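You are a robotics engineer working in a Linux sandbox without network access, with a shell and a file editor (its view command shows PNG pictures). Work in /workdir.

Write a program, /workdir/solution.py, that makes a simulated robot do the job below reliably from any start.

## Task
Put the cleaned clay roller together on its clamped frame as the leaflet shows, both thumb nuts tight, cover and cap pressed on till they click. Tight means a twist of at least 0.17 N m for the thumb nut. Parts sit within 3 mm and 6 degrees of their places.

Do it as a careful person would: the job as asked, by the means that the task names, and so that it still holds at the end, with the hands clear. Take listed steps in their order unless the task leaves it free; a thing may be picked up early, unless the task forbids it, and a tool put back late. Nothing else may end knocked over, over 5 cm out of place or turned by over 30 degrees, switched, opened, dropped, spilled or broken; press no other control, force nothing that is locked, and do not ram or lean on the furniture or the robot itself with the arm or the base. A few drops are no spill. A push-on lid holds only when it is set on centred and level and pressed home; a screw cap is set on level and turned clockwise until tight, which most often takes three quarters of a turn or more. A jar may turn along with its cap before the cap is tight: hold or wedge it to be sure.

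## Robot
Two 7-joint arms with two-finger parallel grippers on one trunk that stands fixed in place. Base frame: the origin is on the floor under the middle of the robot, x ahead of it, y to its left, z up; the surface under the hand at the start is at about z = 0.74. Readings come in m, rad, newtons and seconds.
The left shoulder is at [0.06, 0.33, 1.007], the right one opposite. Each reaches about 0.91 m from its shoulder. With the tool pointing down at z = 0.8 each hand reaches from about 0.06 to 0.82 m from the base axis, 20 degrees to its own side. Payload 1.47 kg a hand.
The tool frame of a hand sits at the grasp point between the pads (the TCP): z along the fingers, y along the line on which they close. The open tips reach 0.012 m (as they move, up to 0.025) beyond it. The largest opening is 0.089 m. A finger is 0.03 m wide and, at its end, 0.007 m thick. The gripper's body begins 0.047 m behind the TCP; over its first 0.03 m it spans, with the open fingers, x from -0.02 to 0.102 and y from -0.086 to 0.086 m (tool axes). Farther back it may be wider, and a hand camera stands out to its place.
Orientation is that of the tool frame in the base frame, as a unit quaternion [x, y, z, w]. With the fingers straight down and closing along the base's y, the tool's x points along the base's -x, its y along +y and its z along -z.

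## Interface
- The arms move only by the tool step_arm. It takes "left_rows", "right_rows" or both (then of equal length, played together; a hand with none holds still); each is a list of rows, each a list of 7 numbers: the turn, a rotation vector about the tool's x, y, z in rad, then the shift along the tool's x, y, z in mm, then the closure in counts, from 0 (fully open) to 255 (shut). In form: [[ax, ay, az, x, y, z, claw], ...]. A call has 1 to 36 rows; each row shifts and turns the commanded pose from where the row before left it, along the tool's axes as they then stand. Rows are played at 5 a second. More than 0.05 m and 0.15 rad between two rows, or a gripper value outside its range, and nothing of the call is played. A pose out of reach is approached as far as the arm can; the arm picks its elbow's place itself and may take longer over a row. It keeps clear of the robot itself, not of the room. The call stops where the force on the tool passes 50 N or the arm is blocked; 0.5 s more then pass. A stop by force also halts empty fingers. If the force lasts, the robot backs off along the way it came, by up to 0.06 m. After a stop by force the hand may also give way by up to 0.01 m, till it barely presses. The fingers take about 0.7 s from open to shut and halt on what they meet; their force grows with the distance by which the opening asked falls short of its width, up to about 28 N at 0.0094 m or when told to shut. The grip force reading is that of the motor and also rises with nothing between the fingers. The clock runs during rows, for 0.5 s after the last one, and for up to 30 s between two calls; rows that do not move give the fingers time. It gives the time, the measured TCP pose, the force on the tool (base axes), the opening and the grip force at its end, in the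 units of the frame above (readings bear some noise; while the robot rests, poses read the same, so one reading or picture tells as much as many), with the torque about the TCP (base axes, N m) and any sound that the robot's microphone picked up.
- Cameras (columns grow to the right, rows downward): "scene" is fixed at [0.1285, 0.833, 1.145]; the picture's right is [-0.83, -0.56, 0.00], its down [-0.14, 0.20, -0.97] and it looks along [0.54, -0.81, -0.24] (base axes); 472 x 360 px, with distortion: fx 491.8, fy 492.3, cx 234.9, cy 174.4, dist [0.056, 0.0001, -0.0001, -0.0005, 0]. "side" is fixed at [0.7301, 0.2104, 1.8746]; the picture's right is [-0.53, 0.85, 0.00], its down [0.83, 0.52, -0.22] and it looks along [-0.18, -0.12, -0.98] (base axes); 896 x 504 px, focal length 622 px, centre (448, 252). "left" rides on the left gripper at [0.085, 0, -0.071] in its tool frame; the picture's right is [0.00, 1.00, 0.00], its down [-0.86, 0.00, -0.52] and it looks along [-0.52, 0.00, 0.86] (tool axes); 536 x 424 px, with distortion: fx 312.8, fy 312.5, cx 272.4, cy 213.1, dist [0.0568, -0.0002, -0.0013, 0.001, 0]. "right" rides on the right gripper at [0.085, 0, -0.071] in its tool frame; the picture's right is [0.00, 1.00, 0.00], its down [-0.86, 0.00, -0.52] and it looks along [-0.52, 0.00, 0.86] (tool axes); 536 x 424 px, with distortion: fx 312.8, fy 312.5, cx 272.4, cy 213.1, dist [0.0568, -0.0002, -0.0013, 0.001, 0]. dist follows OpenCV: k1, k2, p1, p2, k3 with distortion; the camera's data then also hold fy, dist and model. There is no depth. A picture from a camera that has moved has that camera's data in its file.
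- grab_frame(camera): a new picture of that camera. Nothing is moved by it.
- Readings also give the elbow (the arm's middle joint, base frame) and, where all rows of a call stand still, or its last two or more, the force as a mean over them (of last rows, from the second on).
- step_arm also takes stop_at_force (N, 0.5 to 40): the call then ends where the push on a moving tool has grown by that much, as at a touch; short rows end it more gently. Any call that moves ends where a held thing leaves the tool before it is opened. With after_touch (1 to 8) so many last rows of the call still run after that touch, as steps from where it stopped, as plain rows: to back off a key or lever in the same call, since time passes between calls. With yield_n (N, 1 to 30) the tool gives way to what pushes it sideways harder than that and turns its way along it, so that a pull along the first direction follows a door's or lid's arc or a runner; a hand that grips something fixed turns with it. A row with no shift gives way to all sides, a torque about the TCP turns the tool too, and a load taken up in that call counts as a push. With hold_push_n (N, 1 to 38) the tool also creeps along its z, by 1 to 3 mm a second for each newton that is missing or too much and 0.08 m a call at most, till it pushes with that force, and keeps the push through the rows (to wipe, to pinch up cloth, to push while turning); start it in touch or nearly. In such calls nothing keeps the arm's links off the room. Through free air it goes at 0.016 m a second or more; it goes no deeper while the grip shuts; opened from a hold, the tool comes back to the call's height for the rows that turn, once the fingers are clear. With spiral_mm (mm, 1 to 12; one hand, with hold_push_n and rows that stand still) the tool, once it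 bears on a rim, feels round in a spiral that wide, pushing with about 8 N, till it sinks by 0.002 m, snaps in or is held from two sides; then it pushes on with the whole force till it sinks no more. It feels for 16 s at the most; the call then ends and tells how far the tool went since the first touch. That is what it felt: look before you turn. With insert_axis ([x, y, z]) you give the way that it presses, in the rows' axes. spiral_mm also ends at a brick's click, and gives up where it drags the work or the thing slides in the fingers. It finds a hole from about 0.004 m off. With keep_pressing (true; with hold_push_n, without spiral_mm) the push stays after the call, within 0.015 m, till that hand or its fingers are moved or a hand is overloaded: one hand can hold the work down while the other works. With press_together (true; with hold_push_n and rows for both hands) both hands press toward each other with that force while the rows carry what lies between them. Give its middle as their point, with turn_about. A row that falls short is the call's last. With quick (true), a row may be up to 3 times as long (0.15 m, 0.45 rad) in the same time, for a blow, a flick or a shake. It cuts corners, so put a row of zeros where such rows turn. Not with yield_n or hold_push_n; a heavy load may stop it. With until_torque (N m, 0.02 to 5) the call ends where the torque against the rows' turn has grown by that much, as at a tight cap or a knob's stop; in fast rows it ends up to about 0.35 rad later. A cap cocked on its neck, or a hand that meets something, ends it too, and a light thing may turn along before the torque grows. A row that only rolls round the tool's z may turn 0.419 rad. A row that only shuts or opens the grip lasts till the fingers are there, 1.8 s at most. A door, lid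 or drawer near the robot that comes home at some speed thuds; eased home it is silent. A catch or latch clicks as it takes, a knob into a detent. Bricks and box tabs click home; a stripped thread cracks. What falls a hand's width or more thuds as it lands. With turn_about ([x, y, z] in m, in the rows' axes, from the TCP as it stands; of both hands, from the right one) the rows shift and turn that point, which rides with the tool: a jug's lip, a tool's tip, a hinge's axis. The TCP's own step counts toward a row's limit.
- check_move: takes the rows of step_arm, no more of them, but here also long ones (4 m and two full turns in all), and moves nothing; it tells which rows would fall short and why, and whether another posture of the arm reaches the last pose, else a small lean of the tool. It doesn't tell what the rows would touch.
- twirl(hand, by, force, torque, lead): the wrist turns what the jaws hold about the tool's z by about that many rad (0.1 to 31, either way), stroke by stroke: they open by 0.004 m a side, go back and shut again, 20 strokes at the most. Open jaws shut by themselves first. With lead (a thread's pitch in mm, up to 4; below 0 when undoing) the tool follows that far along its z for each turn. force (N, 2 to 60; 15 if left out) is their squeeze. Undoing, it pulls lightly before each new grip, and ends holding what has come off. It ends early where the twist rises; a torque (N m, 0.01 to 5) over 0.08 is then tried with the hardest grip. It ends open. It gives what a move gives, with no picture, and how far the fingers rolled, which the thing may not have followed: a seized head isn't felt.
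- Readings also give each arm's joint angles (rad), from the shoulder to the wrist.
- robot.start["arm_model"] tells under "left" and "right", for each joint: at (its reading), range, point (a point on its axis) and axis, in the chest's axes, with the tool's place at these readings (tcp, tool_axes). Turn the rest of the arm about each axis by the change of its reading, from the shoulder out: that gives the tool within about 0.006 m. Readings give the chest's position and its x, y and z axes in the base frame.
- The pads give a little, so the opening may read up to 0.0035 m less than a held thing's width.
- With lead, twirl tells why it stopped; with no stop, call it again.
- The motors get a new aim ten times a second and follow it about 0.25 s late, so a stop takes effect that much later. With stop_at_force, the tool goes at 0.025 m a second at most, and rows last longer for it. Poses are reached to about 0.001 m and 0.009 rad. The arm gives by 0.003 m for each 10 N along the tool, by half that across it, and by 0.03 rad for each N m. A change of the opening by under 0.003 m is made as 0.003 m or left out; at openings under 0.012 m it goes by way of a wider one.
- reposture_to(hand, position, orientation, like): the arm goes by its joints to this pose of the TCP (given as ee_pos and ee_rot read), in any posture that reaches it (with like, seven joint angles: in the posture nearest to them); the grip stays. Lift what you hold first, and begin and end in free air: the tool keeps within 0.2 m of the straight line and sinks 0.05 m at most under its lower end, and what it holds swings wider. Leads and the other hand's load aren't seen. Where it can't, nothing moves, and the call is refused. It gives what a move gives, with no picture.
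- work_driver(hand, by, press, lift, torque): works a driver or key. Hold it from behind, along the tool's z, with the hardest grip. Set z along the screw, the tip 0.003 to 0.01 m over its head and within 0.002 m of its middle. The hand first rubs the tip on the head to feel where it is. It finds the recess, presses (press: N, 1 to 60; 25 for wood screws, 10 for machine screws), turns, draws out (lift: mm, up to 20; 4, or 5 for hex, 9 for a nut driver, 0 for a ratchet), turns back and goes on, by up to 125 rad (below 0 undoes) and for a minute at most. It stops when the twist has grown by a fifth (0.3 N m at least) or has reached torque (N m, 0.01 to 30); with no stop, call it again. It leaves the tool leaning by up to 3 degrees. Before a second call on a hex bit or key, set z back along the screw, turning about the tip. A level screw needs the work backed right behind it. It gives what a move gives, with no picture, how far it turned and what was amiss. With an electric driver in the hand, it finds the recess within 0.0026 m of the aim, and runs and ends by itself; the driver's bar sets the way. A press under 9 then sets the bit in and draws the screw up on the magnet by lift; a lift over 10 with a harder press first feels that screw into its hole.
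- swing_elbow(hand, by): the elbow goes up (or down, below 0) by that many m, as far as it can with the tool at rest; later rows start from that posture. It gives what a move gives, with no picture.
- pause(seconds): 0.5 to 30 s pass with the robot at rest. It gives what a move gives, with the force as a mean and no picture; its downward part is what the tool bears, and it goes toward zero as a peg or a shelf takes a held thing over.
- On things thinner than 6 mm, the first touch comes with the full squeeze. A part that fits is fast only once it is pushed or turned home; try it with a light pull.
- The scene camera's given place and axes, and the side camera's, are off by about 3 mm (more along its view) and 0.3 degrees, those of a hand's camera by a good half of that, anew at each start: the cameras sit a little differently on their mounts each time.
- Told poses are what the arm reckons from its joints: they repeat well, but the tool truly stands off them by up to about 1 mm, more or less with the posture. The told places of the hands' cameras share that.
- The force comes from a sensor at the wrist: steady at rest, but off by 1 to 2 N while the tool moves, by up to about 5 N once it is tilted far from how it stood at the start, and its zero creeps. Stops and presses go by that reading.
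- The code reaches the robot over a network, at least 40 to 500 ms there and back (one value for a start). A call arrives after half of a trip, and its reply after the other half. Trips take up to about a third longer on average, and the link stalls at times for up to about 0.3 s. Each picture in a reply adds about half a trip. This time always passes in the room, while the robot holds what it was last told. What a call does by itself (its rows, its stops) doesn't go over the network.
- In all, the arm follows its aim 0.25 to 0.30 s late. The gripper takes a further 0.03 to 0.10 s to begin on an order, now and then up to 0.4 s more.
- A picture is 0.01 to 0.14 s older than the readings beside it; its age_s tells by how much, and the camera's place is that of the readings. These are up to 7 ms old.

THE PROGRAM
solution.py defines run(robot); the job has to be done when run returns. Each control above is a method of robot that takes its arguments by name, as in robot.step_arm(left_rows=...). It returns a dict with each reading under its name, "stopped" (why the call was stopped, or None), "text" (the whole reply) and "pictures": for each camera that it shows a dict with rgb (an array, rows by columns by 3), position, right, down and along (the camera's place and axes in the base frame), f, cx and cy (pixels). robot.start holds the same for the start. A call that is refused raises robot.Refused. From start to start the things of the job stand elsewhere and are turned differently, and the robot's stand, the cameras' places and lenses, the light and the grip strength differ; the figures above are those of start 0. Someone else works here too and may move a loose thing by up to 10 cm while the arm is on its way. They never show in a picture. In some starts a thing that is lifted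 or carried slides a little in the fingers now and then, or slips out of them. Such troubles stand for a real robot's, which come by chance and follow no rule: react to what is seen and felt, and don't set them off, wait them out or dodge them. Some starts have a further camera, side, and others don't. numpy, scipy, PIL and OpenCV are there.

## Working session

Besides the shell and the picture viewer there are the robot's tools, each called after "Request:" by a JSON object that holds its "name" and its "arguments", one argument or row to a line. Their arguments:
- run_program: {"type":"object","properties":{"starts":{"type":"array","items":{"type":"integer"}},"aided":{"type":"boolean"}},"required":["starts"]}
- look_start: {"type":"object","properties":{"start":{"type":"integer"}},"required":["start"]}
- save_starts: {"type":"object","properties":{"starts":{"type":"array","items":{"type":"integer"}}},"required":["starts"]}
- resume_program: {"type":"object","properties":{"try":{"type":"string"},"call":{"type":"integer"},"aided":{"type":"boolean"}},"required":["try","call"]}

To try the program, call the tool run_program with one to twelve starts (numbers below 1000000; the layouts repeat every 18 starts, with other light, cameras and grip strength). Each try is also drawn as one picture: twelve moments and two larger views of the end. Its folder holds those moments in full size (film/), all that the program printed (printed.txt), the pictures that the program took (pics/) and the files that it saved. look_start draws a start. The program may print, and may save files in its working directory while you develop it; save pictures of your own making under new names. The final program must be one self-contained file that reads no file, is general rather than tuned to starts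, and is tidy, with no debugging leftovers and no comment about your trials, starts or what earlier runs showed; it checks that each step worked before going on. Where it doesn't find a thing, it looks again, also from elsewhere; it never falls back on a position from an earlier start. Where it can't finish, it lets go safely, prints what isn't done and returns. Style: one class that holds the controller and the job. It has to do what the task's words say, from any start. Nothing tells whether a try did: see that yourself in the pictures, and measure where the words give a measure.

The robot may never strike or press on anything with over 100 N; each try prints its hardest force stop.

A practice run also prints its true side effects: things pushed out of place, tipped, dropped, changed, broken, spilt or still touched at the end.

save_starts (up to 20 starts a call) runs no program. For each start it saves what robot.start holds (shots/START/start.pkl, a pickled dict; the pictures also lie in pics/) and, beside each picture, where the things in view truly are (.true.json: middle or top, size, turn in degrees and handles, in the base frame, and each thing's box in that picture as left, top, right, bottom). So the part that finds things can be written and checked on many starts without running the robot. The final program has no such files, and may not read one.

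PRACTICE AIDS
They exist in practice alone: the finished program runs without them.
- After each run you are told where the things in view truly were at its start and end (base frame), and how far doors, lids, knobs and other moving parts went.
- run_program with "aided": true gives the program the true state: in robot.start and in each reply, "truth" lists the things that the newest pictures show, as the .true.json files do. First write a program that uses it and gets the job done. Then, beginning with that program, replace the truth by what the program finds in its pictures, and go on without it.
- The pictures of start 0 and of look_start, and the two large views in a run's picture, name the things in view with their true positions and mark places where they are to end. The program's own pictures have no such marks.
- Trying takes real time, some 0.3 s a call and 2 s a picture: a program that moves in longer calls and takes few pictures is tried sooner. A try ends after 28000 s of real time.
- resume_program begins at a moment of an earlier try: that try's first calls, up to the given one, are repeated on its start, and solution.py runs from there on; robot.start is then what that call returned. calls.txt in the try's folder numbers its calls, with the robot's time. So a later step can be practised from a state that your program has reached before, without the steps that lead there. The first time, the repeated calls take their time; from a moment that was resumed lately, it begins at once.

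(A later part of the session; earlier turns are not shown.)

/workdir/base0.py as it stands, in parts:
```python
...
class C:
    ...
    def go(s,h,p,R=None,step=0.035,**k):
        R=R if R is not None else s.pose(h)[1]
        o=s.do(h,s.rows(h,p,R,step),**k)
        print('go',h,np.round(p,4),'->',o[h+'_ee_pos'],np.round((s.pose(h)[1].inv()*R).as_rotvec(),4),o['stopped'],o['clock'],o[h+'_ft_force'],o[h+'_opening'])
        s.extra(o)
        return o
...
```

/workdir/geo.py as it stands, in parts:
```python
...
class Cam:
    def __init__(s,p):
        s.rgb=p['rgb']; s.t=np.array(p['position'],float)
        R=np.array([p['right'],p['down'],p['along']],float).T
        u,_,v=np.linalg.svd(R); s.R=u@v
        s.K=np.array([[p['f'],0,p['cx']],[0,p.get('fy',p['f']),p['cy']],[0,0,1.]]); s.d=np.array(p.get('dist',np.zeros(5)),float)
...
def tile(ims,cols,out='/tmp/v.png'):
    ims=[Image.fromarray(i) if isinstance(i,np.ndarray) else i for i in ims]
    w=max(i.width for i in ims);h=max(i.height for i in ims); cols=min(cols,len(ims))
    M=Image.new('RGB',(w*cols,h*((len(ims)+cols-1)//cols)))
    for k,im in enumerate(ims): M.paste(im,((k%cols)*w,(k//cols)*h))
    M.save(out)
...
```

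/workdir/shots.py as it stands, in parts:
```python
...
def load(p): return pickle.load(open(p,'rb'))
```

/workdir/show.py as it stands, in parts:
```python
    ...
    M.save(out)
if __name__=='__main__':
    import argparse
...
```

View /tmp/v.png

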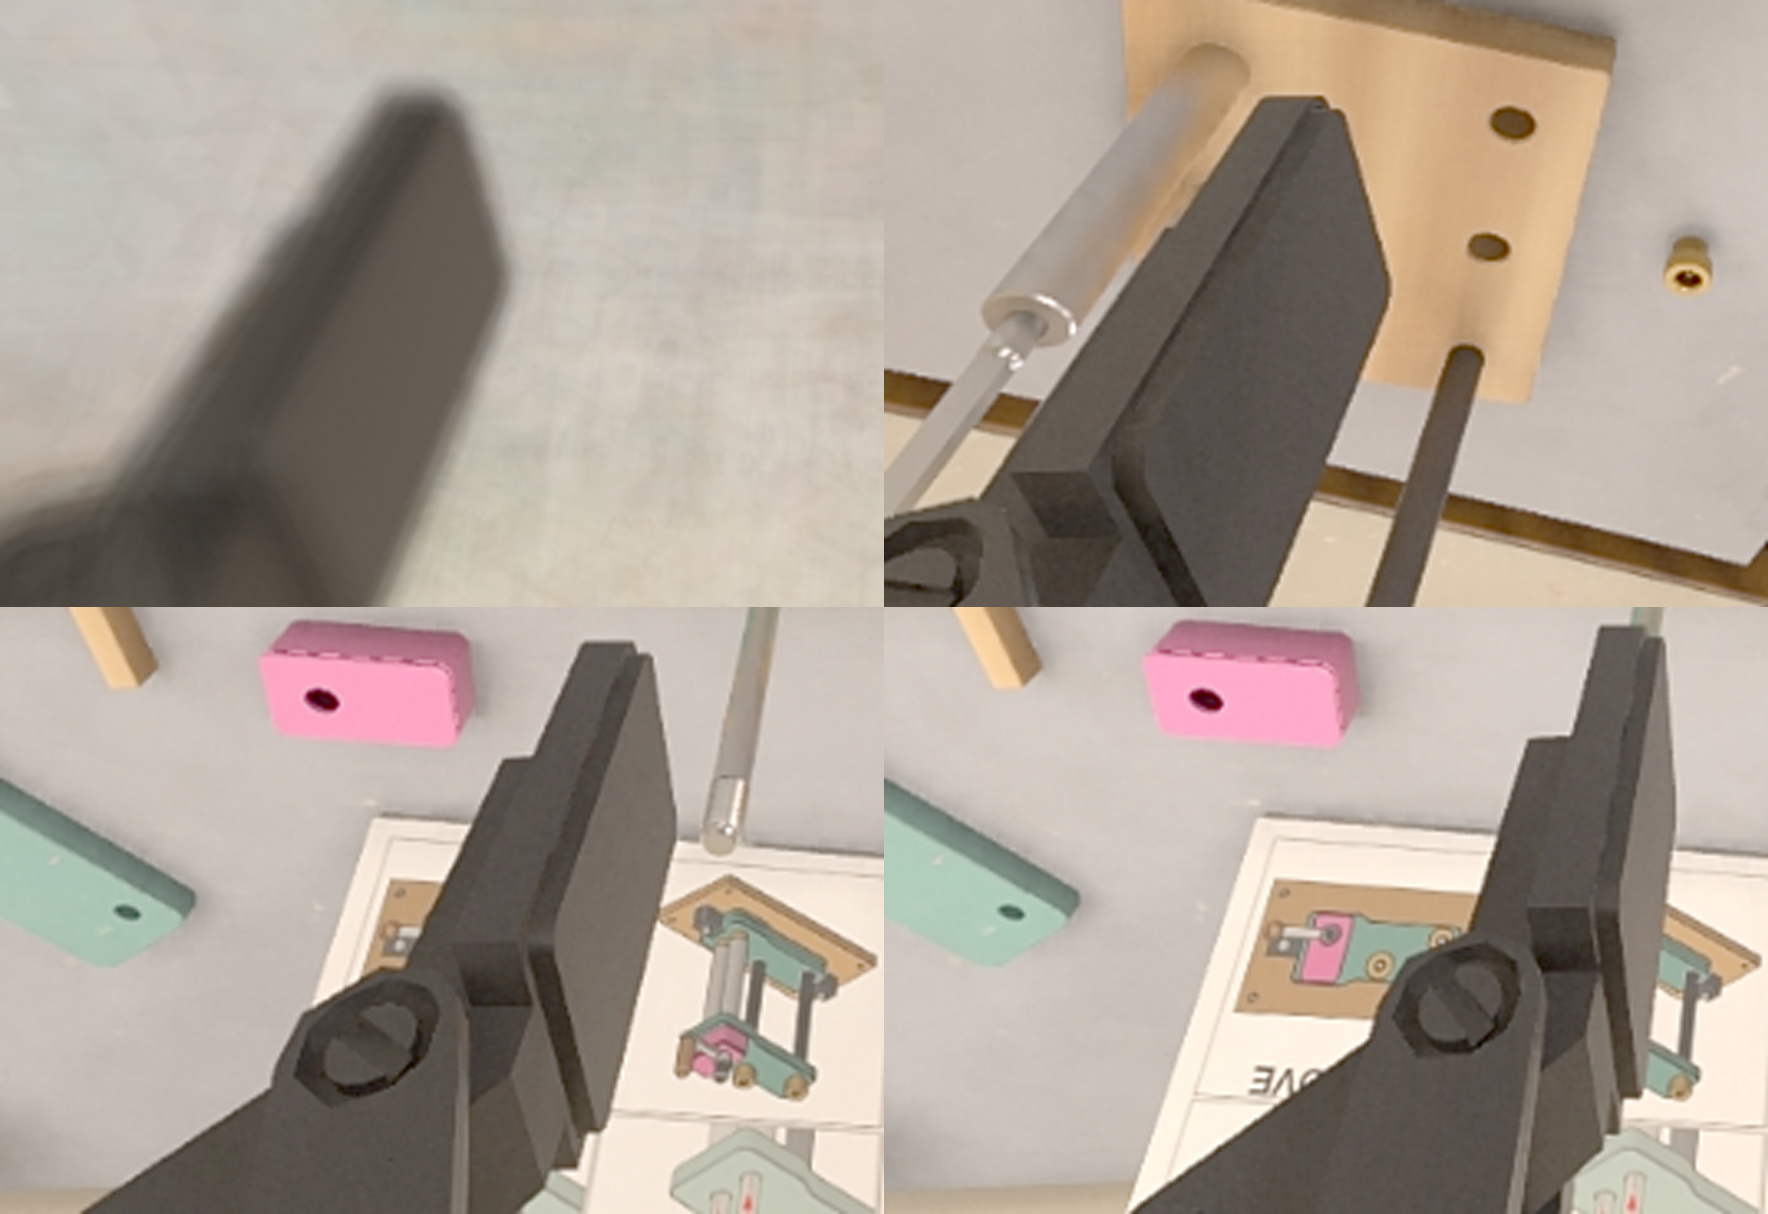

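```bash
mkdir -p /workdir/src; cd /workdir; cat > src/a_head.py <<'E'
"""Assembles the clay roller on its clamped frame, in the order of the leaflet.

The hand cameras find each part by fitting a model of its edges to their pictures.
Grasps and paths are planned against these models and the arms' reach, and every
part is set in by feel and checked before the next one is fetched.

Lengths are in mm, angles in degrees unless named otherwise, poses are 4 x 4 matrices.
"""
import itertools
from types import SimpleNamespace as Record

import cv2
import numpy as np
from scipy.optimize import least_squares
from scipy.spatial.transform import Rotation

X, Y, Z = np.eye(3)


# ---------------------------------------------------------------- poses

def shift(x=0.0, y=0.0, z=0.0):
    pose = np.eye(4)
    pose[:3, 3] = x, y, z
    return pose


def turn(axis, degrees):
    pose = np.eye(4)
    pose[:3, :3] = cv2.Rodrigues(np.radians(degrees) * np.asarray(axis, float))[0]
    return pose


def inverse(pose):
    result = np.eye(4)
    result[:3, :3] = pose[:3, :3].T
    result[:3, 3] = -pose[:3, :3].T @ pose[:3, 3]
    return result


def apply(pose, points):
    return np.asarray(points, float) @ pose[:3, :3].T + pose[:3, 3]


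def unit(vectors):
    vectors = np.asarray(vectors, float)
    return vectors / np.maximum(np.linalg.norm(vectors, axis=-1, keepdims=True), 1e-12)


def nudged(pose, twist, centre):
    """The pose turned about centre by twist[3:] (degrees) and shifted by twist[:3]."""
    return shift(*(centre + twist[:3])) @ turn(twist[3:], 1) @ shift(*-centre) @ pose


def spin_between(a, b):
    """Rotation vector (rad, in the axes of a) that turns pose a into pose b."""
    return Rotation.from_matrix(a[:3, :3].T @ b[:3, :3]).as_rotvec()


def angle_between(a, b):
    return np.degrees(np.linalg.norm(spin_between(a, b)))


def distance(a, b):
    return np.linalg.norm(a[:3, 3] - b[:3, 3])


def blend(a, b, share):
    pose = a @ turn(spin_between(a, b), np.degrees(share))
    pose[:3, 3] = a[:3, 3] + share * (b[:3, 3] - a[:3, 3])
    return pose


def heading(pose):
    return np.degrees(np.arctan2(pose[1, 0], pose[0, 0]))


def lean(pose):
    return np.degrees(np.arccos(np.clip(pose[2, 2], -1, 1)))


def wrapped(degrees, period=360):
    return (degrees + period / 2) % period - period / 2


def downward(yaw=0.0, pitch=0.0):
    """Tool axes with the fingers down, then pitched away from the camera and turned by yaw."""
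    return turn(Z, yaw) @ turn(Y, 180 - pitch)
E
cat > src/b_solid.py <<'E'


# ---------------------------------------------------------------- solid models

def ring(corners, start=0.0):
    angles = np.radians(start) + np.arange(corners) * 2 * np.pi / corners
    return np.c_[np.cos(angles), np.sin(angles)]


def oblong(length, width, radius=0.0):
    """Outline of a rectangle with rounded corners."""
    arc = ring(24)[:7 if radius else 1] * radius
    points = []
    for quarter, (sx, sy) in enumerate(((1, 1), (-1, 1), (-1, -1), (1, -1))):
        centre = sx * (length / 2 - radius), sy * (width / 2 - radius)
        points += list(arc @ turn(Z, 90 * quarter)[:2, :2].T + centre)
    return np.array(points)


def solid(outline, profile, colour=None, at=(0, 0)):
    """An outline stacked along z by a profile of (scale, z); without a colour it is a hole."""
    outline = np.asarray(outline, float)
    dense = np.concatenate([np.linspace(a, b, 40, endpoint=False)
                            for a, b in zip(outline, np.roll(outline, -1, 0))])
    angles = np.linspace(-np.pi, np.pi, 1441)
    radii = np.interp(angles, np.arctan2(dense[:, 1], dense[:, 0]), np.hypot(*dense.T),
                      period=2 * np.pi)
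    return Record(outline=outline, profile=np.array(profile, float), colour=colour,
                  at=np.array(at, float), radii=radii)


def turned(profile, colour=None, at=(0, 0)):
    return solid(ring(40), profile, colour, at)


def slab(outline, bottom, top, colour=None, at=(0, 0)):
    return solid(outline, [(1, bottom), (1, top)], colour, at)


def within(body, points):
    scale, height = body.profile.T
    result = (points[:, 2] > height[0]) & (points[:, 2] < height[-1])
    x, y = (points[result, :2] - body.at).T
    rim = body.radii[np.rint((np.arctan2(y, x) + np.pi) * 720 / np.pi).astype(int)]
    result[result] = np.hypot(x, y) < rim * np.interp(points[result, 2], height, scale)
    return result


def inside(solids, points):
    flat = points.reshape(-1, 3)
    filled = np.zeros(len(flat), bool)
    for body in solids:
        if body.colour:
            filled |= within(body, flat)
    for body in solids:
        if not body.colour:
            filled[filled] = ~within(body, flat[filled])
    return filled.reshape(points.shape[:-1])


def edges_of(body, spacing):
    """Rows of (point, direction, normal on one side, normal on the other) along all edges."""
    rings = np.array([np.c_[body.outline * scale + body.at, np.full(len(body.outline), z)]
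                      for scale, z in body.profile])
    along = np.roll(rings, -1, 1) - rings
    rise = np.diff(rings + along / 2, axis=0)
    faces = unit(np.cross(along[:-1] + along[1:], rise)) * (1 if body.colour else -1)
    caps = np.tile(Z, (1, len(body.outline), 1))
    stacked = np.concatenate([-caps, faces, caps])
    level = np.stack([rings, along, stacked[:-1], stacked[1:]], -2).reshape(-1, 4, 3)
    upright = np.stack([rings[:-1], np.diff(rings, axis=0), np.roll(faces, 1, 1), faces], -2)
    lines = np.concatenate([level, upright.reshape(-1, 4, 3)])
    lengths = np.linalg.norm(lines[:, 1], axis=1)
    counts = np.ceil(lengths / spacing).astype(int)
    rows = np.repeat(lines, counts, axis=0)
    rows[:, 0] += rows[:, 1] * np.concatenate([(np.arange(n) + 0.5) / n for n in counts if n])[:, None]
    rows[:, 1] = unit(rows[:, 1])
    return rows


def build(solids, spacing=1.5, **traits):
    """A model: its edges, and a skin of surface points with their normals and colours."""
    edges = np.concatenate([edges_of(body, spacing) for body in solids])
    outward = unit(edges[:, 2] + edges[:, 3])
    edges = edges[~inside(solids, edges[:, 0] + 0.3 * outward)
                  & inside(solids, edges[:, 0] - 0.3 * outward)]
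    low, high = edges[:, 0].min(0), edges[:, 0].max(0)
    axes = [np.linspace(a + 0.4, b - 0.4, int((b - a) / spacing) + 2) for a, b in zip(low, high)]
    grid = np.stack(np.meshgrid(*axes, indexing='ij'), -1).reshape(-1, 3)
    grid = grid[inside(solids, grid)]
    around = np.concatenate([np.eye(3), -np.eye(3)])
    bare = ~inside(solids, grid[:, None] + spacing * around)
    skin, normals = grid[bare.any(1)], unit(bare[bare.any(1)] @ around)
    colours = np.empty(len(skin), object)
    for body in solids:
        if body.colour:
            colours[within(body, skin)] = body.colour
    sharp = np.sum(edges[:, 2] * edges[:, 3], 1) < 0.85
    return Record(solids=solids, edges=edges, sharp=sharp, skin=skin, normals=normals,
                  colours=colours, cloud=np.concatenate([skin, edges[sharp, 0]]),
                  low=low, high=high, centre=(low + high) / 2,
                  radius=np.linalg.norm(high - low) / 2, **traits)
E
cat > src/d_hand.py <<'E'


# ---------------------------------------------------------------- the hand

OPEN = 88.8
CAMERA_MOUNT = shift(85.0, 0, -70.5) @ turn(Y, -31.2) @ turn(Z, 90)


def tip_reach(opening):
    """How far the fingertips stand beyond the TCP; their linkage swings on a circle."""
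    return np.sqrt(55.0 ** 2 - (opening / 2 - 8.9) ** 2) - 30.0


def hand_boxes(opening):
    """Boxes (low corner, high corner) in tool axes that enclose the hand; the pads come first."""
    w, tip = opening / 2, tip_reach(opening)
    finger = [((-16, w, tip - 40), (16, w + 7, tip)),
              ((-9, w + 7, tip - 42), (9, w + 13, tip - 10)),
              ((-15, min(w + 3, 16), -50), (15, w + 20, tip - 40)),
              ((-8, w + 20, tip - 60), (8, w + 34, tip - 46)),
              ((-8, w + 20, tip - 100), (8, min(w + 53, 88), tip - 58))]
    boxes = []
    for (x0, y0, z0), (x1, y1, z1) in finger:
        boxes += [((x0, y0, z0), (x1, y1, z1)), ((x0, -y1, z0), (x1, -y0, z1))]
    boxes += [((-25, -55, -80), (34, 55, -46)), ((-32, -55, -120), (36, 55, -80)),
              ((-38, -55, -180), (38, 55, -120)), ((-59, -18, -121), (-30, 18, -79)),
              ((36, -6, -128), (76, 6, -94)), ((73, -16, -102), (113, 16, -64))]
    return np.array(boxes, float)


def box_gaps(boxes, points):
    """Signed distance from each box (rows) to each point (columns)."""
    beyond = np.maximum(boxes[:, None, 0] - points, points - boxes[:, None, 1])
    return np.linalg.norm(np.maximum(beyond, 0), axis=2) + np.minimum(beyond.max(2), 0)


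def behind_boxes(boxes, eye, points):
    """Which points a box hides from the eye."""
    rays = points - eye
    spans = (boxes[:, :, None] - eye) / np.where(np.abs(rays) < 1e-9, 1e-9, rays)
    enter, leave = spans.min(1).max(2), spans.max(1).min(2)
    return ((enter < leave) & (enter > 0) & (enter < 1)).any(0)
E
cat > src/e_see.py <<'E'


# ---------------------------------------------------------------- pictures

def make_shot(picture, opening, mount):
    """A hand camera's picture with its gradients, the tool's pose and the corrected camera's."""
    told = shift(*np.array(picture['position']) * 1000)
    axes = np.array([picture['right'], picture['down'], picture['along']]).T
    told[:3, :3] = Rotation.from_matrix(axes).as_matrix()
    tool = told @ inverse(CAMERA_MOUNT)
    smooth = cv2.GaussianBlur(np.asarray(picture['rgb'], np.float32), (0, 0), 0.7)
    level = cv2.GaussianBlur(smooth.mean(2), (0, 0), 2.0)[..., None] + 30
    slopes = [cv2.Scharr(smooth, -1, *order, scale=1 / 32) for order in ((1, 0), (0, 1))]
    lens = np.array([[picture['f'], 0, picture['cx']],
                     [0, picture.get('fy', picture['f']), picture['cy']], [0, 0, 1.0]])
    return Record(rgb=smooth, slopes=slopes, level=level, tool=tool, pose=tool @ mount,
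                  opening=opening, lens=lens, dist=np.array(picture.get('dist', [0] * 5), float))


def project(shot, points):
    local = (points - shot.pose[:3, 3]) @ shot.pose[:3, :3]
    depth = np.maximum(local[..., 2], 1.0)
    x, y = np.clip(local[..., 0] / depth, -3, 3), np.clip(local[..., 1] / depth, -3, 3)
    k1, k2, p1, p2, k3 = shot.dist
    r = x * x + y * y
    gain = 1 + r * (k1 + r * (k2 + r * k3))
    u = x * gain + 2 * p1 * x * y + p2 * (r + 2 * x * x)
    v = y * gain + 2 * p2 * x * y + p1 * (r + 2 * y * y)
    return np.stack([u, v], -1) * shot.lens.diagonal()[:2] + shot.lens[:2, 2]


def on_level(shot, pixels, z):
    """Where the rays through these pixels meet the level plane at height z."""
    flat = cv2.undistortPoints(np.array(pixels, float).reshape(-1, 1, 2), shot.lens, shot.dist)[:, 0]
    rays = np.c_[flat, np.ones(len(flat))] @ shot.pose[:3, :3].T
    return shot.pose[:3, 3] + rays * ((z - shot.pose[2, 3]) / np.minimum(rays[:, 2:], -1e-3))


def sample(image, pixels):
    flat = pixels.reshape(-1, 2).astype(np.float32)
    rows = np.resize(flat, (len(flat) // 1024 + 1, 1024, 2))
    values = cv2.remap(image, rows, None, cv2.INTER_LINEAR, borderMode=cv2.BORDER_REPLICATE)
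    return values.reshape(rows.shape[0] * 1024, -1)[:len(flat)].reshape(pixels.shape[:-1] + (-1,))


def in_view(shot, points, margin=0.5):
    """Which points lie in the picture and are not hidden by the fingers."""
    pixels = project(shot, points)
    seen = np.all((pixels > 3) & (pixels < np.array(shot.rgb.shape[1::-1]) - 4), 1)
    seen &= (points - shot.pose[:3, 3]) @ shot.pose[:3, 2] > 20
    to_tool = inverse(shot.tool)
    fingers = hand_boxes(shot.opening)[:-3] + np.array([[-margin], [margin]])
    seen[seen] = ~behind_boxes(fingers, apply(to_tool, shot.pose[:3, 3]), apply(to_tool, points[seen]))
    return seen


def hidden_by(model, pose, eye, points, start=0.6):
    """Which points the model, standing at this pose, hides from the eye."""
    to_model = inverse(pose)
    points = apply(to_model, points)
    rays = unit(apply(to_model, eye) - points)
    spans = (np.array([model.low, model.high])[:, None] - points) / np.where(rays == 0, 1e-9, rays)
    enter, leave = np.maximum(spans.min(0).max(1), start), spans.max(0).min(1)
    hidden = enter < leave
    steps = enter[hidden, None] + (leave - enter)[hidden, None] * np.linspace(0, 1, 36) ** 1.6
    hidden[hidden] = inside(model.solids, points[hidden, None] + rays[hidden, None] * steps[..., None]).any(1)
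    return hidden


def visible(shot, points, others):
    seen = in_view(shot, points)
    for model, pose in others:
        seen[seen] = ~hidden_by(model, pose, shot.pose[:3, 3], points[seen])
    return seen


def visible_edges(model, pose, shot, others=()):
    """Points and directions (model axes) of the edges in view, and which of them are outlines."""
    eye = apply(inverse(pose), shot.pose[:3, 3])
    facing = np.einsum('nkj,nj->nk', model.edges[:, 2:], eye - model.edges[:, 0]) > 0
    outline = facing[:, 0] != facing[:, 1]
    chosen = np.flatnonzero(outline | (model.sharp & facing[:, 0]))
    lifted = model.edges[chosen, 0] + 0.15 * (model.edges[chosen, 2] + model.edges[chosen, 3])
    chosen = chosen[visible(shot, apply(pose, lifted), [(model, pose), *others])]
    return model.edges[chosen, 0], model.edges[chosen, 1], outline[chosen]


def picture_normals(shot, points, directions):
    pixels = project(shot, points)
    along = unit(project(shot, points + 0.1 * directions) - pixels)
    return pixels, np.stack([along[..., 1], -along[..., 0]], -1)


def edge_strength(shot, pixels, normals):
    """The colour gradient across an edge with these normals, less a share of that along it."""
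    dx, dy = (sample(slope, pixels) for slope in shot.slopes)
    across = np.linalg.norm(dx * normals[..., :1] + dy * normals[..., 1:], axis=-1)
    along = np.linalg.norm(dy * normals[..., :1] - dx * normals[..., 1:], axis=-1)
    return np.maximum(across - 0.7 * along, 0)


def nearest_edges(shot, pixels, normals, reach):
    """For each pixel the offset, along its normal, of the likeliest edge, and its clearness (0 to 1)."""
    offsets = np.arange(-reach - 0.5, reach + 0.6, 0.5)
    strength = edge_strength(shot, pixels[:, None] + offsets[:, None] * normals[:, None], normals[:, None])
    before, here, after = strength[:, :-2], strength[:, 1:-1], strength[:, 2:]
    contrast = here / sample(shot.level, pixels)
    clearness = np.where((here >= before) & (here > after), contrast ** 2 / (contrast ** 2 + 0.04 ** 2), 0)
    best = np.argmax(clearness * np.exp(-0.8 * (offsets[1:-1] / reach) ** 2), 1)
    pick = np.arange(len(pixels)), best
    fine = 0.25 * (after - before)[pick] / np.maximum((2 * here - before - after)[pick], 1e-6)
    return offsets[1:-1][best] + np.clip(fine, -0.25, 0.25), clearness[pick]


def fit(model, pose, shots, spread, reaches=(5, 3, 2, 1.5), axes=np.eye(3), others=(), pivot=None):
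    """Aligns the model's edges with the pictures'. spread tells how far the given pose may be
    off along and about the axes. Returns the pose and the share of the edges that were seen."""
    basis = np.kron(np.eye(2), axes) * np.array(spread, float)
    centre = apply(pose, model.centre if pivot is None else pivot)
    state, support = np.zeros(6), 0.0
    for reach in reaches:
        current = nudged(pose, basis @ state, centre)
        slopes, offsets, weights, outlines = [], [], [], []
        for shot in shots:
            points, directions, outline = visible_edges(model, current, shot, others)
            if len(points) < 8:
                continue
            points = apply(current, points)
            pixels, normals = picture_normals(shot, points, directions @ current[:3, :3].T)
            offset, clearness = nearest_edges(shot, pixels, normals, reach)
            push = np.stack([np.sum((project(shot, points + 0.1 * axis) - pixels) * normals, 1) * 10
                             for axis in np.eye(3)], 1)
            lever = points - centre - (basis @ state)[:3]
            slopes.append(np.c_[push, np.radians(np.cross(lever, push))] @ basis)
            offsets.append(offset)
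            weights.append(clearness)
            outlines.append(outline)
        if not slopes:
            return pose, 0.0
        slopes, offsets, weights, outlines = map(np.concatenate, (slopes, offsets, weights, outlines))
        step = np.zeros(6)
        for scale in (reach, reach / 2, reach / 3, reach / 4):
            trust = weights / (1 + ((offsets - slopes @ step) / scale) ** 2) ** 2 * 400 / len(weights)
            step = np.linalg.solve(slopes.T @ (slopes * trust[:, None]) + np.eye(6),
                                   slopes.T @ (trust * offsets) - state)
        state += step
        support = np.average(weights * np.exp(-((offsets - slopes @ step) / 1.1) ** 2),
                             weights=np.where(outlines, 1.0, 0.5))
    return nudged(pose, basis @ state, centre), support
E
cat > dev.py <<'E'
import glob,pickle,os
_here=os.path.dirname(os.path.abspath(__file__))
exec(''.join(open(f).read() for f in sorted(glob.glob(_here+'/src/*.py'))))
from PIL import Image, ImageDraw
from geo import tile
def loadshots(run,mounts=None):
    out=[]
    for p in pickle.load(open(f'{_here}/runs/{run}/shots.pkl','rb')):
        h=p['hand']; s=make_shot(p,p['st'][h+'_opening']*1000,mounts[h] if mounts else CAMERA_MOUNT); s.hand=h; s.tag=p['tag']; s.raw=p['rgb']; s.st=p['st']; s.truth=p.get('truth'); out.append(s)
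    return out
def overlay(shot,items,size=440,pad=1.15,gamma=0.75,label='',full=False,dots=True):
    pts=[]
    for model,pose in items:
        p,d,o=visible_edges(model,pose,shot,[(m,q) for m,q in items if q is not pose]); pts.append((project(shot,apply(pose,p)),o))
    allp=np.concatenate([p for p,_ in pts]) if pts else np.zeros((0,2))
    if full or len(allp)==0: c=np.array([268,212]); half=268
    else: c=(allp.min(0)+allp.max(0))/2; half=max((allp.max(0)-allp.min(0)).max()/2*pad+4,20)
    k=size/(2*half); A=np.array([[k,0,size/2-k*c[0]],[0,k,size/2-k*c[1]]])
    raw=shot.raw if hasattr(shot,'raw') else shot.rgb
    im=cv2.warpAffine((255*(raw/255.)**gamma).astype(np.uint8),A,(size,size),flags=cv2.INTER_CUBIC)
    if dots:
      for p,o in pts:
        for q,oo in zip(p@A[:,:2].T+A[:,2],o): cv2.circle(im,(int(q[0]*16),int(q[1]*16)),12,(0,255,0) if oo else (0,160,255),-1,cv2.LINE_AA,4)
    cv2.putText(im,label,(3,12),0,0.42,(255,255,0),1,cv2.LINE_AA)
    return im
E
python3 -c "
from dev import *; import mont as M
A=[]
for i in list(range(18))+[18,25,36,43]:
    d=M.load(i)
    for h in ('left','right'):
        s=make_shot(d['pictures'][h],88.8,CAMERA_MOUNT)
        T=shift(*np.array(d[h+'_ee_pos'])*1000); T[:3,:3]=Rotation.from_quat(d[h+'_ee_rot']).as_matrix()
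        E=inverse(T)@s.pose; A.append([*E[:3,3],*np.degrees(spin_between(CAMERA_MOUNT,E))])
A=np.array(A); print(A.mean(0).round(3),A.std(0).round(3)); print(CAMERA_MOUNT.round(3))
s=loadshots('007_start6')
def px(x,y): return [(x%884+0.5)/3.3-0.5,240+(y%607+0.5)/3.3-0.5]
from geo import *
S=pickle.load(open('runs/007_start6/shots.pkl','rb'))
"

```

```text
[ 8.5232e+01 -3.5400e-01 -7.0510e+01  6.6000e-02 -0.0000e+00 -1.0000e-03] [0.747 0.78  0.188 0.054 0.055 0.042]
[[  0.     -0.855  -0.518  85.   ]
 [  1.      0.      0.      0.   ]
 [  0.     -0.518   0.855 -70.5  ]
 [  0.      0.      0.      1.   ]]
```

```bash
cd /workdir; python3 -c "
from dev import *
np.set_printoptions(precision=2,suppress=True,linewidth=160)
for r in ('007_start0','007_start6'):
  for s in loadshots(r):
    h=s.hand
    if h=='left' and r=='007_start6': continue
    T=shift(*np.array(s.st[h+'_ee_pos'])*1000); T[:3,:3]=Rotation.from_quat(s.st[h+'_ee_rot']).as_matrix()
    E=inverse(T)@s.pose; print(h,s.tag,'tool',E[:3,3]-CAMERA_MOUNT[:3,3],'base',T[:3,:3]@(E[:3,3]-CAMERA_MOUNT[:3,3]),np.degrees(spin_between(T,s.tool)))
"

```

```text
left spin tool [1.04 0.06 0.37] base [-1.04  0.06 -0.37] [ 0.26 -0.07  0.06]
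left spin tool [ 0.28  0.67 -0.31] base [-0.71  0.13  0.31] [0.12 0.07 0.04]
left spin tool [-0.28  0.62  0.23] base [-0.68 -0.   -0.24] [ 0.07 -0.01  0.06]
left spin tool [-0.57  0.14  0.49] base [-0.58 -0.06 -0.49] [-0.06  0.12  0.13]
left spin tool [-0.68 -0.19  0.05] base [-0.59 -0.39 -0.05] [-0.06  0.15  0.09]
left spin tool [-0.51 -0.57  0.13] base [-0.41 -0.65 -0.13] [ 0.01 -0.02  0.17]
left claw tool [ 0.84 -0.18 -0.03] base [-0.84 -0.18  0.03] [ 0.   -0.06  0.07]
left claw tool [ 0.84 -0.18 -0.03] base [-0.84 -0.18  0.03] [-0.   -0.06  0.07]
left claw tool [ 0.74 -0.18 -0.03] base [-0.74 -0.18  0.03] [-0.   -0.06  0.07]
left tilt tool [ 0.94 -0.24 -0.36] base [-1.   -0.24  0.07] [-0.1   0.06  0.14]
left tilt tool [ 1.09 -0.43 -0.45] base [-1.15 -0.42 -0.24] [-0.16 -0.1   0.05]
left tilt tool [ 0.31  0.1  -0.3 ] base [-0.42  0.1   0.12] [ 0.12  0.   -0.03]
right spin tool [ 1.74 -0.67  0.17] base [-1.74 -0.67 -0.17] [ 0.03 -0.02  0.06]
right spin tool [ 0.46 -1.53  0.5 ] base [-1.54 -0.44 -0.5 ] [-0.02  0.03 -0.  ]
right spin tool [-1.09 -1.41  0.17] base [-1.74 -0.4  -0.17] [-0.06  0.13 -0.1 ]
right spin tool [-1.44 -0.13  0.54] base [-1.44 -0.07 -0.55] [-0.    0.08 -0.17]
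right spin tool [-0.57  1.65  0.23] base [-1.62 -0.66 -0.24] [0.08 0.1  0.21]
right spin tool [0.29 1.62 0.2 ] base [-1.64  0.2  -0.19] [ 0.04  0.05 -0.06]
right claw tool [ 1.36 -0.55  0.23] base [-1.36 -0.54 -0.23] [ 0.04  0.   -0.03]
right claw tool [ 1.36 -0.55  0.23] base [-1.36 -0.54 -0.23] [ 0.04  0.   -0.03]
right claw tool [ 1.36 -0.55  0.23] base [-1.36 -0.54 -0.23] [ 0.04  0.   -0.03]
right tilt tool [ 1.71 -0.36 -0.18] base [-1.69 -0.36 -0.33] [ 0.37 -0.33 -0.14]
right tilt tool [ 1.7  -0.75 -0.73] base [-1.81 -0.76 -0.36] [ 0.05 -0.1   0.01]
right tilt tool [ 1.39 -0.5  -0.38] base [-1.41 -0.49 -0.33] [ 0.07 -0.04  0.03]
right spin tool [ 0.2  -1.81  0.5 ] base [-0.2  -1.81 -0.5 ] [-0.05  0.23 -0.04]
right spin tool [-1.05 -1.13  0.2 ] base [-0.39 -1.5  -0.2 ] [0.08 0.11 0.01]
right spin tool [-1.62  0.65 -0.13] base [-0.07 -1.74  0.14] [0.19 0.13 0.02]
right spin tool [-0.09  1.45  0.03] base [ 0.12 -1.44 -0.03] [ 0.07 -0.04 -0.  ]
right spin tool [1.54 1.45 0.34] base [-0.09 -2.11 -0.35] [ 0.02 -0.06  0.04]
right spin tool [ 1.4  -0.22 -0.18] base [-0.19 -1.41  0.17] [-0.13  0.08  0.07]
right claw tool [ 0.15 -1.6   0.03] base [-0.16 -1.6  -0.03] [0.02 0.18 0.06]
right claw tool [ 0.15 -1.6   0.03] base [-0.16 -1.6  -0.03] [0.02 0.18 0.06]
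right claw tool [ 0.05 -1.6   0.03] base [-0.06 -1.6  -0.03] [0.02 0.18 0.06]
right tilt tool [ 0.16 -1.62 -0.23] base [-0.22 -1.62  0.17] [-0.11  0.16  0.01]
right tilt tool [ 0.05 -1.8  -0.32] base [-0.23 -1.8   0.23] [-0.02  0.22  0.08]
right tilt tool [ 0.08 -1.89  0.31] base [ 0.08 -1.89 -0.31] [0.04 0.17 0.04]
```

```bash
cd /workdir; python3 - <<'E'
import re
s=open('src/e_see.py').read()
a=s.index('def make_shot'); b=s.index('    smooth = cv2')
s=s[:a]+'''def make_shot(picture, tool, opening, mount):
    """A hand camera's picture with its gradients and the poses of the tool and the camera."""
'''+s[b:]
open('src/e_see.py','w').write(s)
s=open('dev.py').read()
a=s.index('def loadshots'); b=s.index('def overlay')
s=s[:a]+'''def told_cam(p):
    T=shift(*np.array(p['position'])*1000); T[:3,:3]=Rotation.from_matrix(np.array([p['right'],p['down'],p['along']]).T).as_matrix(); return T
def told_tool(st,h):
    T=shift(*np.array(st[h+'_ee_pos'])*1000); T[:3,:3]=Rotation.from_quat(st[h+'_ee_rot']).as_matrix(); return T
def loadshots(run,mounts=None):
    out=[]; P=pickle.load(open(f'{_here}/runs/{run}/shots.pkl','rb')); bias={}
    if mounts is None and os.path.exists(f'{_here}/runs/{run}/mounts.pkl'): mounts=pickle.load(open(f'{_here}/runs/{run}/mounts.pkl','rb'))
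    for h in ('left','right'):
        d=[told_cam(p)[:3,3]-(told_tool(p['st'],h)@CAMERA_MOUNT)[:3,3] for p in P if p['hand']==h]
        if d: bias[h]=np.median(d,0)
    for p in P:
        h=p['hand']; tool=shift(*-bias[h])@told_cam(p)@inverse(CAMERA_MOUNT)
        s=make_shot(p,tool,p['st'][h+'_opening']*1000,mounts[h] if mounts else CAMERA_MOUNT); s.hand=h; s.tag=p['tag']; s.raw=p['rgb']; s.st=p['st']; s.truth=p.get('truth'); out.append(s)
    return out
'''+s[b:]
open('dev.py','w').write(s)
s=open('src/d_hand.py').read().replace('turn(Y, -31.2)','turn(Y, -31.13)'); open('src/d_hand.py','w').write(s)
E
cat > dimfit.py <<'E'
from dev import *
from scipy.spatial import cKDTree
np.set_printoptions(precision=2,suppress=True,linewidth=170)
def raw_edges(solids,sp): return np.concatenate([edges_of(b,sp) for b in solids])
def dim_slopes(make,dims,free,pts,dirs,sp):
    """displacement of the model points per unit of each dimension"""
    out=[]
    for k in free:
        d=dict(dims); d[k]+=0.02; E=raw_edges(make(d),sp)
        _,i=cKDTree(np.c_[E[:,0],2*np.abs(E[:,1])]).query(np.c_[pts,2*np.abs(dirs)])
        v=E[i,0]-pts; v-=E[i,1]*np.sum(v*E[i,1],1,keepdims=True); v/=0.02; v[np.linalg.norm(v,axis=1)>60]=0; out.append(v)
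    return np.stack(out,-1) if out else np.zeros((len(pts),3,0))
def pushes(shot,P,pix,nrm): return np.stack([np.sum((project(shot,P+0.1*a)-pix)*nrm,1)*10 for a in np.eye(3)],1)
def fit_dims(make,dims,free,groups,sp=1.0,reaches=(4,3,2,1.5,1.5,1.5),prior=1.0,shot_sigma=0.3):
    """groups: list of [pose,spread,shots]; each shot may shift a little"""
    d0=dict(dims); dims=dict(dims); st=[np.zeros(6) for g in groups]; nd=len(free)
    for g in groups:
        for s in g[2]: s.off=np.zeros(3); s.base=s.pose.copy()
    ns=sum(len(g[2]) for g in groups); N=nd+6*len(groups)+3*ns
    for reach in reaches:
        m=build(make(dims),sp); H=np.zeros((N,N)); b=np.zeros(N); k=0; sup=[]
        for gi,(T0,spread,shots) in enumerate(groups):
            c=apply(T0,m.centre*0); T=nudged(T0,st[gi],c); ig=nd+6*gi
            for s in shots:
                io=nd+6*len(groups)+3*k; k+=1
                p,d,o=visible_edges(m,T,s); P=apply(T,p); pix,nrm=picture_normals(s,P,d@T[:3,:3].T)
                H[io:io+3,io:io+3]+=np.eye(3)/shot_sigma**2; b[io:io+3]-=s.off/shot_sigma**2
                if len(p)<8: continue
                off,cl=nearest_edges(s,pix,nrm,reach); pu=pushes(s,P,pix,nrm)
                J=np.zeros((len(p),N)); J[:,:nd]=np.einsum('ni,nik->nk',pu@T[:3,:3],dim_slopes(make,dims,free,p,d,sp))
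                J[:,ig:ig+3]=pu; J[:,ig+3:ig+6]=np.radians(np.cross(P-c,pu)); J[:,io:io+3]=-pu
                w=cl/(1+(off/(reach/2))**2)**2*400/len(p); H+=J.T@(J*w[:,None]); b+=J.T@(w*off); sup.append(np.mean(cl*np.exp(-(off/1.1)**2)))
            sg=np.maximum(np.array(spread,float),1e-3); H[ig:ig+6,ig:ig+6]+=np.diag(1/sg**2); b[ig:ig+6]-=st[gi]/sg**2
        H[:nd,:nd]+=np.eye(nd)/prior**2; b[:nd]-=np.array([dims[k]-d0[k] for k in free])/prior**2
        x=np.linalg.solve(H,b); k=0
        for i,key in enumerate(free): dims[key]+=x[i]
        for gi,g in enumerate(groups):
            st[gi]+=x[nd+6*gi:nd+6*gi+6]
            for s in g[2]:
                io=nd+6*len(groups)+3*k; k+=1; s.off+=x[io:io+3]; s.pose=shift(*s.off)@s.base
    sd=np.sqrt(np.diag(np.linalg.inv(H)))
    print(' '.join(f'{k}={dims[k]:.2f}({sd[i]:.2f})' for i,k in enumerate(free))); print('support',np.array(sup))
    return dims,[nudged(g[0],st[i],g[0][:3,3]) for i,g in enumerate(groups)],build(make(dims),sp)
def plate_outline(d):
    L,W,w,r=d['L'],d['W'],d['w'],d['r']
    a=oblong(L,W,r); b=oblong(L,w,r)
    return np.concatenate([a[:7],[(d['u1'],W/2),(d['u0'],w/2)],b[7:21],[(d['u0'],-w/2),(d['u1'],-W/2)],a[21:]])
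def frame(d):
    S=[slab(oblong(d['BL'],d['BW']),0,d['BH'],'wood'),slab(plate_outline(d),d['BH'],d['H'],'green')]
    for s in (1,-1):
        S+=[turned([(d['br'],d['H']-12),(d['br'],d['H'])],None,(d['bu'],s*d['bv'])),
            slab(oblong(d['cl'],d['cw']),d['BH'],d['ch'],'black',(s*d['cu'],0)),
            solid(ring(6,30),[(d['hr'],d['ch']),(d['hr'],d['hh'])],'steel',(s*d['hu'],0))]
    S+=[turned([(d['rr'],d['H']),(d['rr'],d['rh']-3),(d['rr']-1.5,d['rh'])],'steel',(d['r1u'],d['r1v'])),turned([(d['rr'],d['H']),(d['rr'],d['rh']-3),(d['rr']-1.5,d['rh'])],'steel',(d['r2u'],d['r2v']))]
    return S
FD=dict(L=150,W=66,w=54,r=7,u0=16,u1=28,BL=236,BW=118,BH=12,H=30,br=7.8,bu=52,bv=12.5,cl=34,cw=20,ch=34,cu=89,hr=6.3,hh=38.5,hu=93,rr=4,rh=165,r1u=-56,r1v=-13.5,r2u=-3,r2v=13)
E
cat > calib1.py <<'E'
from dimfit import *
# finger outline: segments in (x, dy, dz)
FG=dict(ax=16,ay=7,tx=15,tz=-0.8,pz=-1.0,px=-14.5,py=0.0,sx=8,sy=13,sz=-11,bias=0.0)
def finger_pts(g,w):
    segs=[((g['ax'],g['ay'],-4),(g['ax'],g['ay'],-16),14),((g['tx'],2.5,g['tz']),(g['tx'],6,g['tz']),10),((11,g['py'],g['pz']),(-11,g['py'],g['pz']),24),((g['px'],g['py'],-5),(g['px'],g['py'],-34),30)]
    if w<60: segs+=[((g['sx'],g['sy'],-17),(g['sx'],g['sy'],-30),12)]
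    P=[];D=[]
    for s in (1,-1):
        for a,b,n in segs:
            p=np.linspace(a,b,n)+[0,w/2,tip_reach(w)]; d=np.tile(unit(np.subtract(b,a)),(n,1)); P.append(p*[1,s,1]); D.append(d*[1,s,1])
    return np.concatenate(P),np.concatenate(D)
runs={'007_start0':(595.3,44.8,-90),'007_start6':None,'007_start24':None}
if __name__=='__main__':
    import time; t=time.time(); m=build(frame(FD),2.5); print(time.time()-t,len(m.edges),len(m.skin))
    ims=[]
    for r in runs:
        S=loadshots(r); s=S[0]
        g=(s.rgb[...,1]>s.rgb[...,0]*1.05)&(s.rgb[...,1]>60); n,l,stt,cen=cv2.connectedComponentsWithStats(g.astype(np.uint8)); k=1+np.argmax(stt[1:,4])
        P=on_level(s,np.argwhere(l==k)[:,::-1],770); c=P.mean(0); u=np.linalg.svd(P-c,full_matrices=False)[2][0]; u*=-np.sign(u[1])
        T=shift(c[0],c[1],740)@turn(Z,np.degrees(np.arctan2(u[1],u[0]))); t=time.time()
        T,q=fit(m,T,[s],(10,10,1,.1,.1,5),(12,8,5,3,2)); print(r,T[:3,3],heading(T),q,time.time()-t)
        ims+=[overlay(S[i],[(m,T)],600) for i in (0,10)]
    tile(ims[:4],2)
E
python3 calib1.py
```

```text
0.10239458084106445 6236 12680
007_start0 [596.14  44.64 739.35] -90.05246180585938 0.6698741168866014 0.06007218360900879
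007_start6 [493.09 -55.84 741.98] -90.00843375539446 0.7166961455358031 0.05617666244506836
007_start24 [493.33 -54.35 739.71] -89.9217251185545 0.7248280690795301 0.050032854080200195
```

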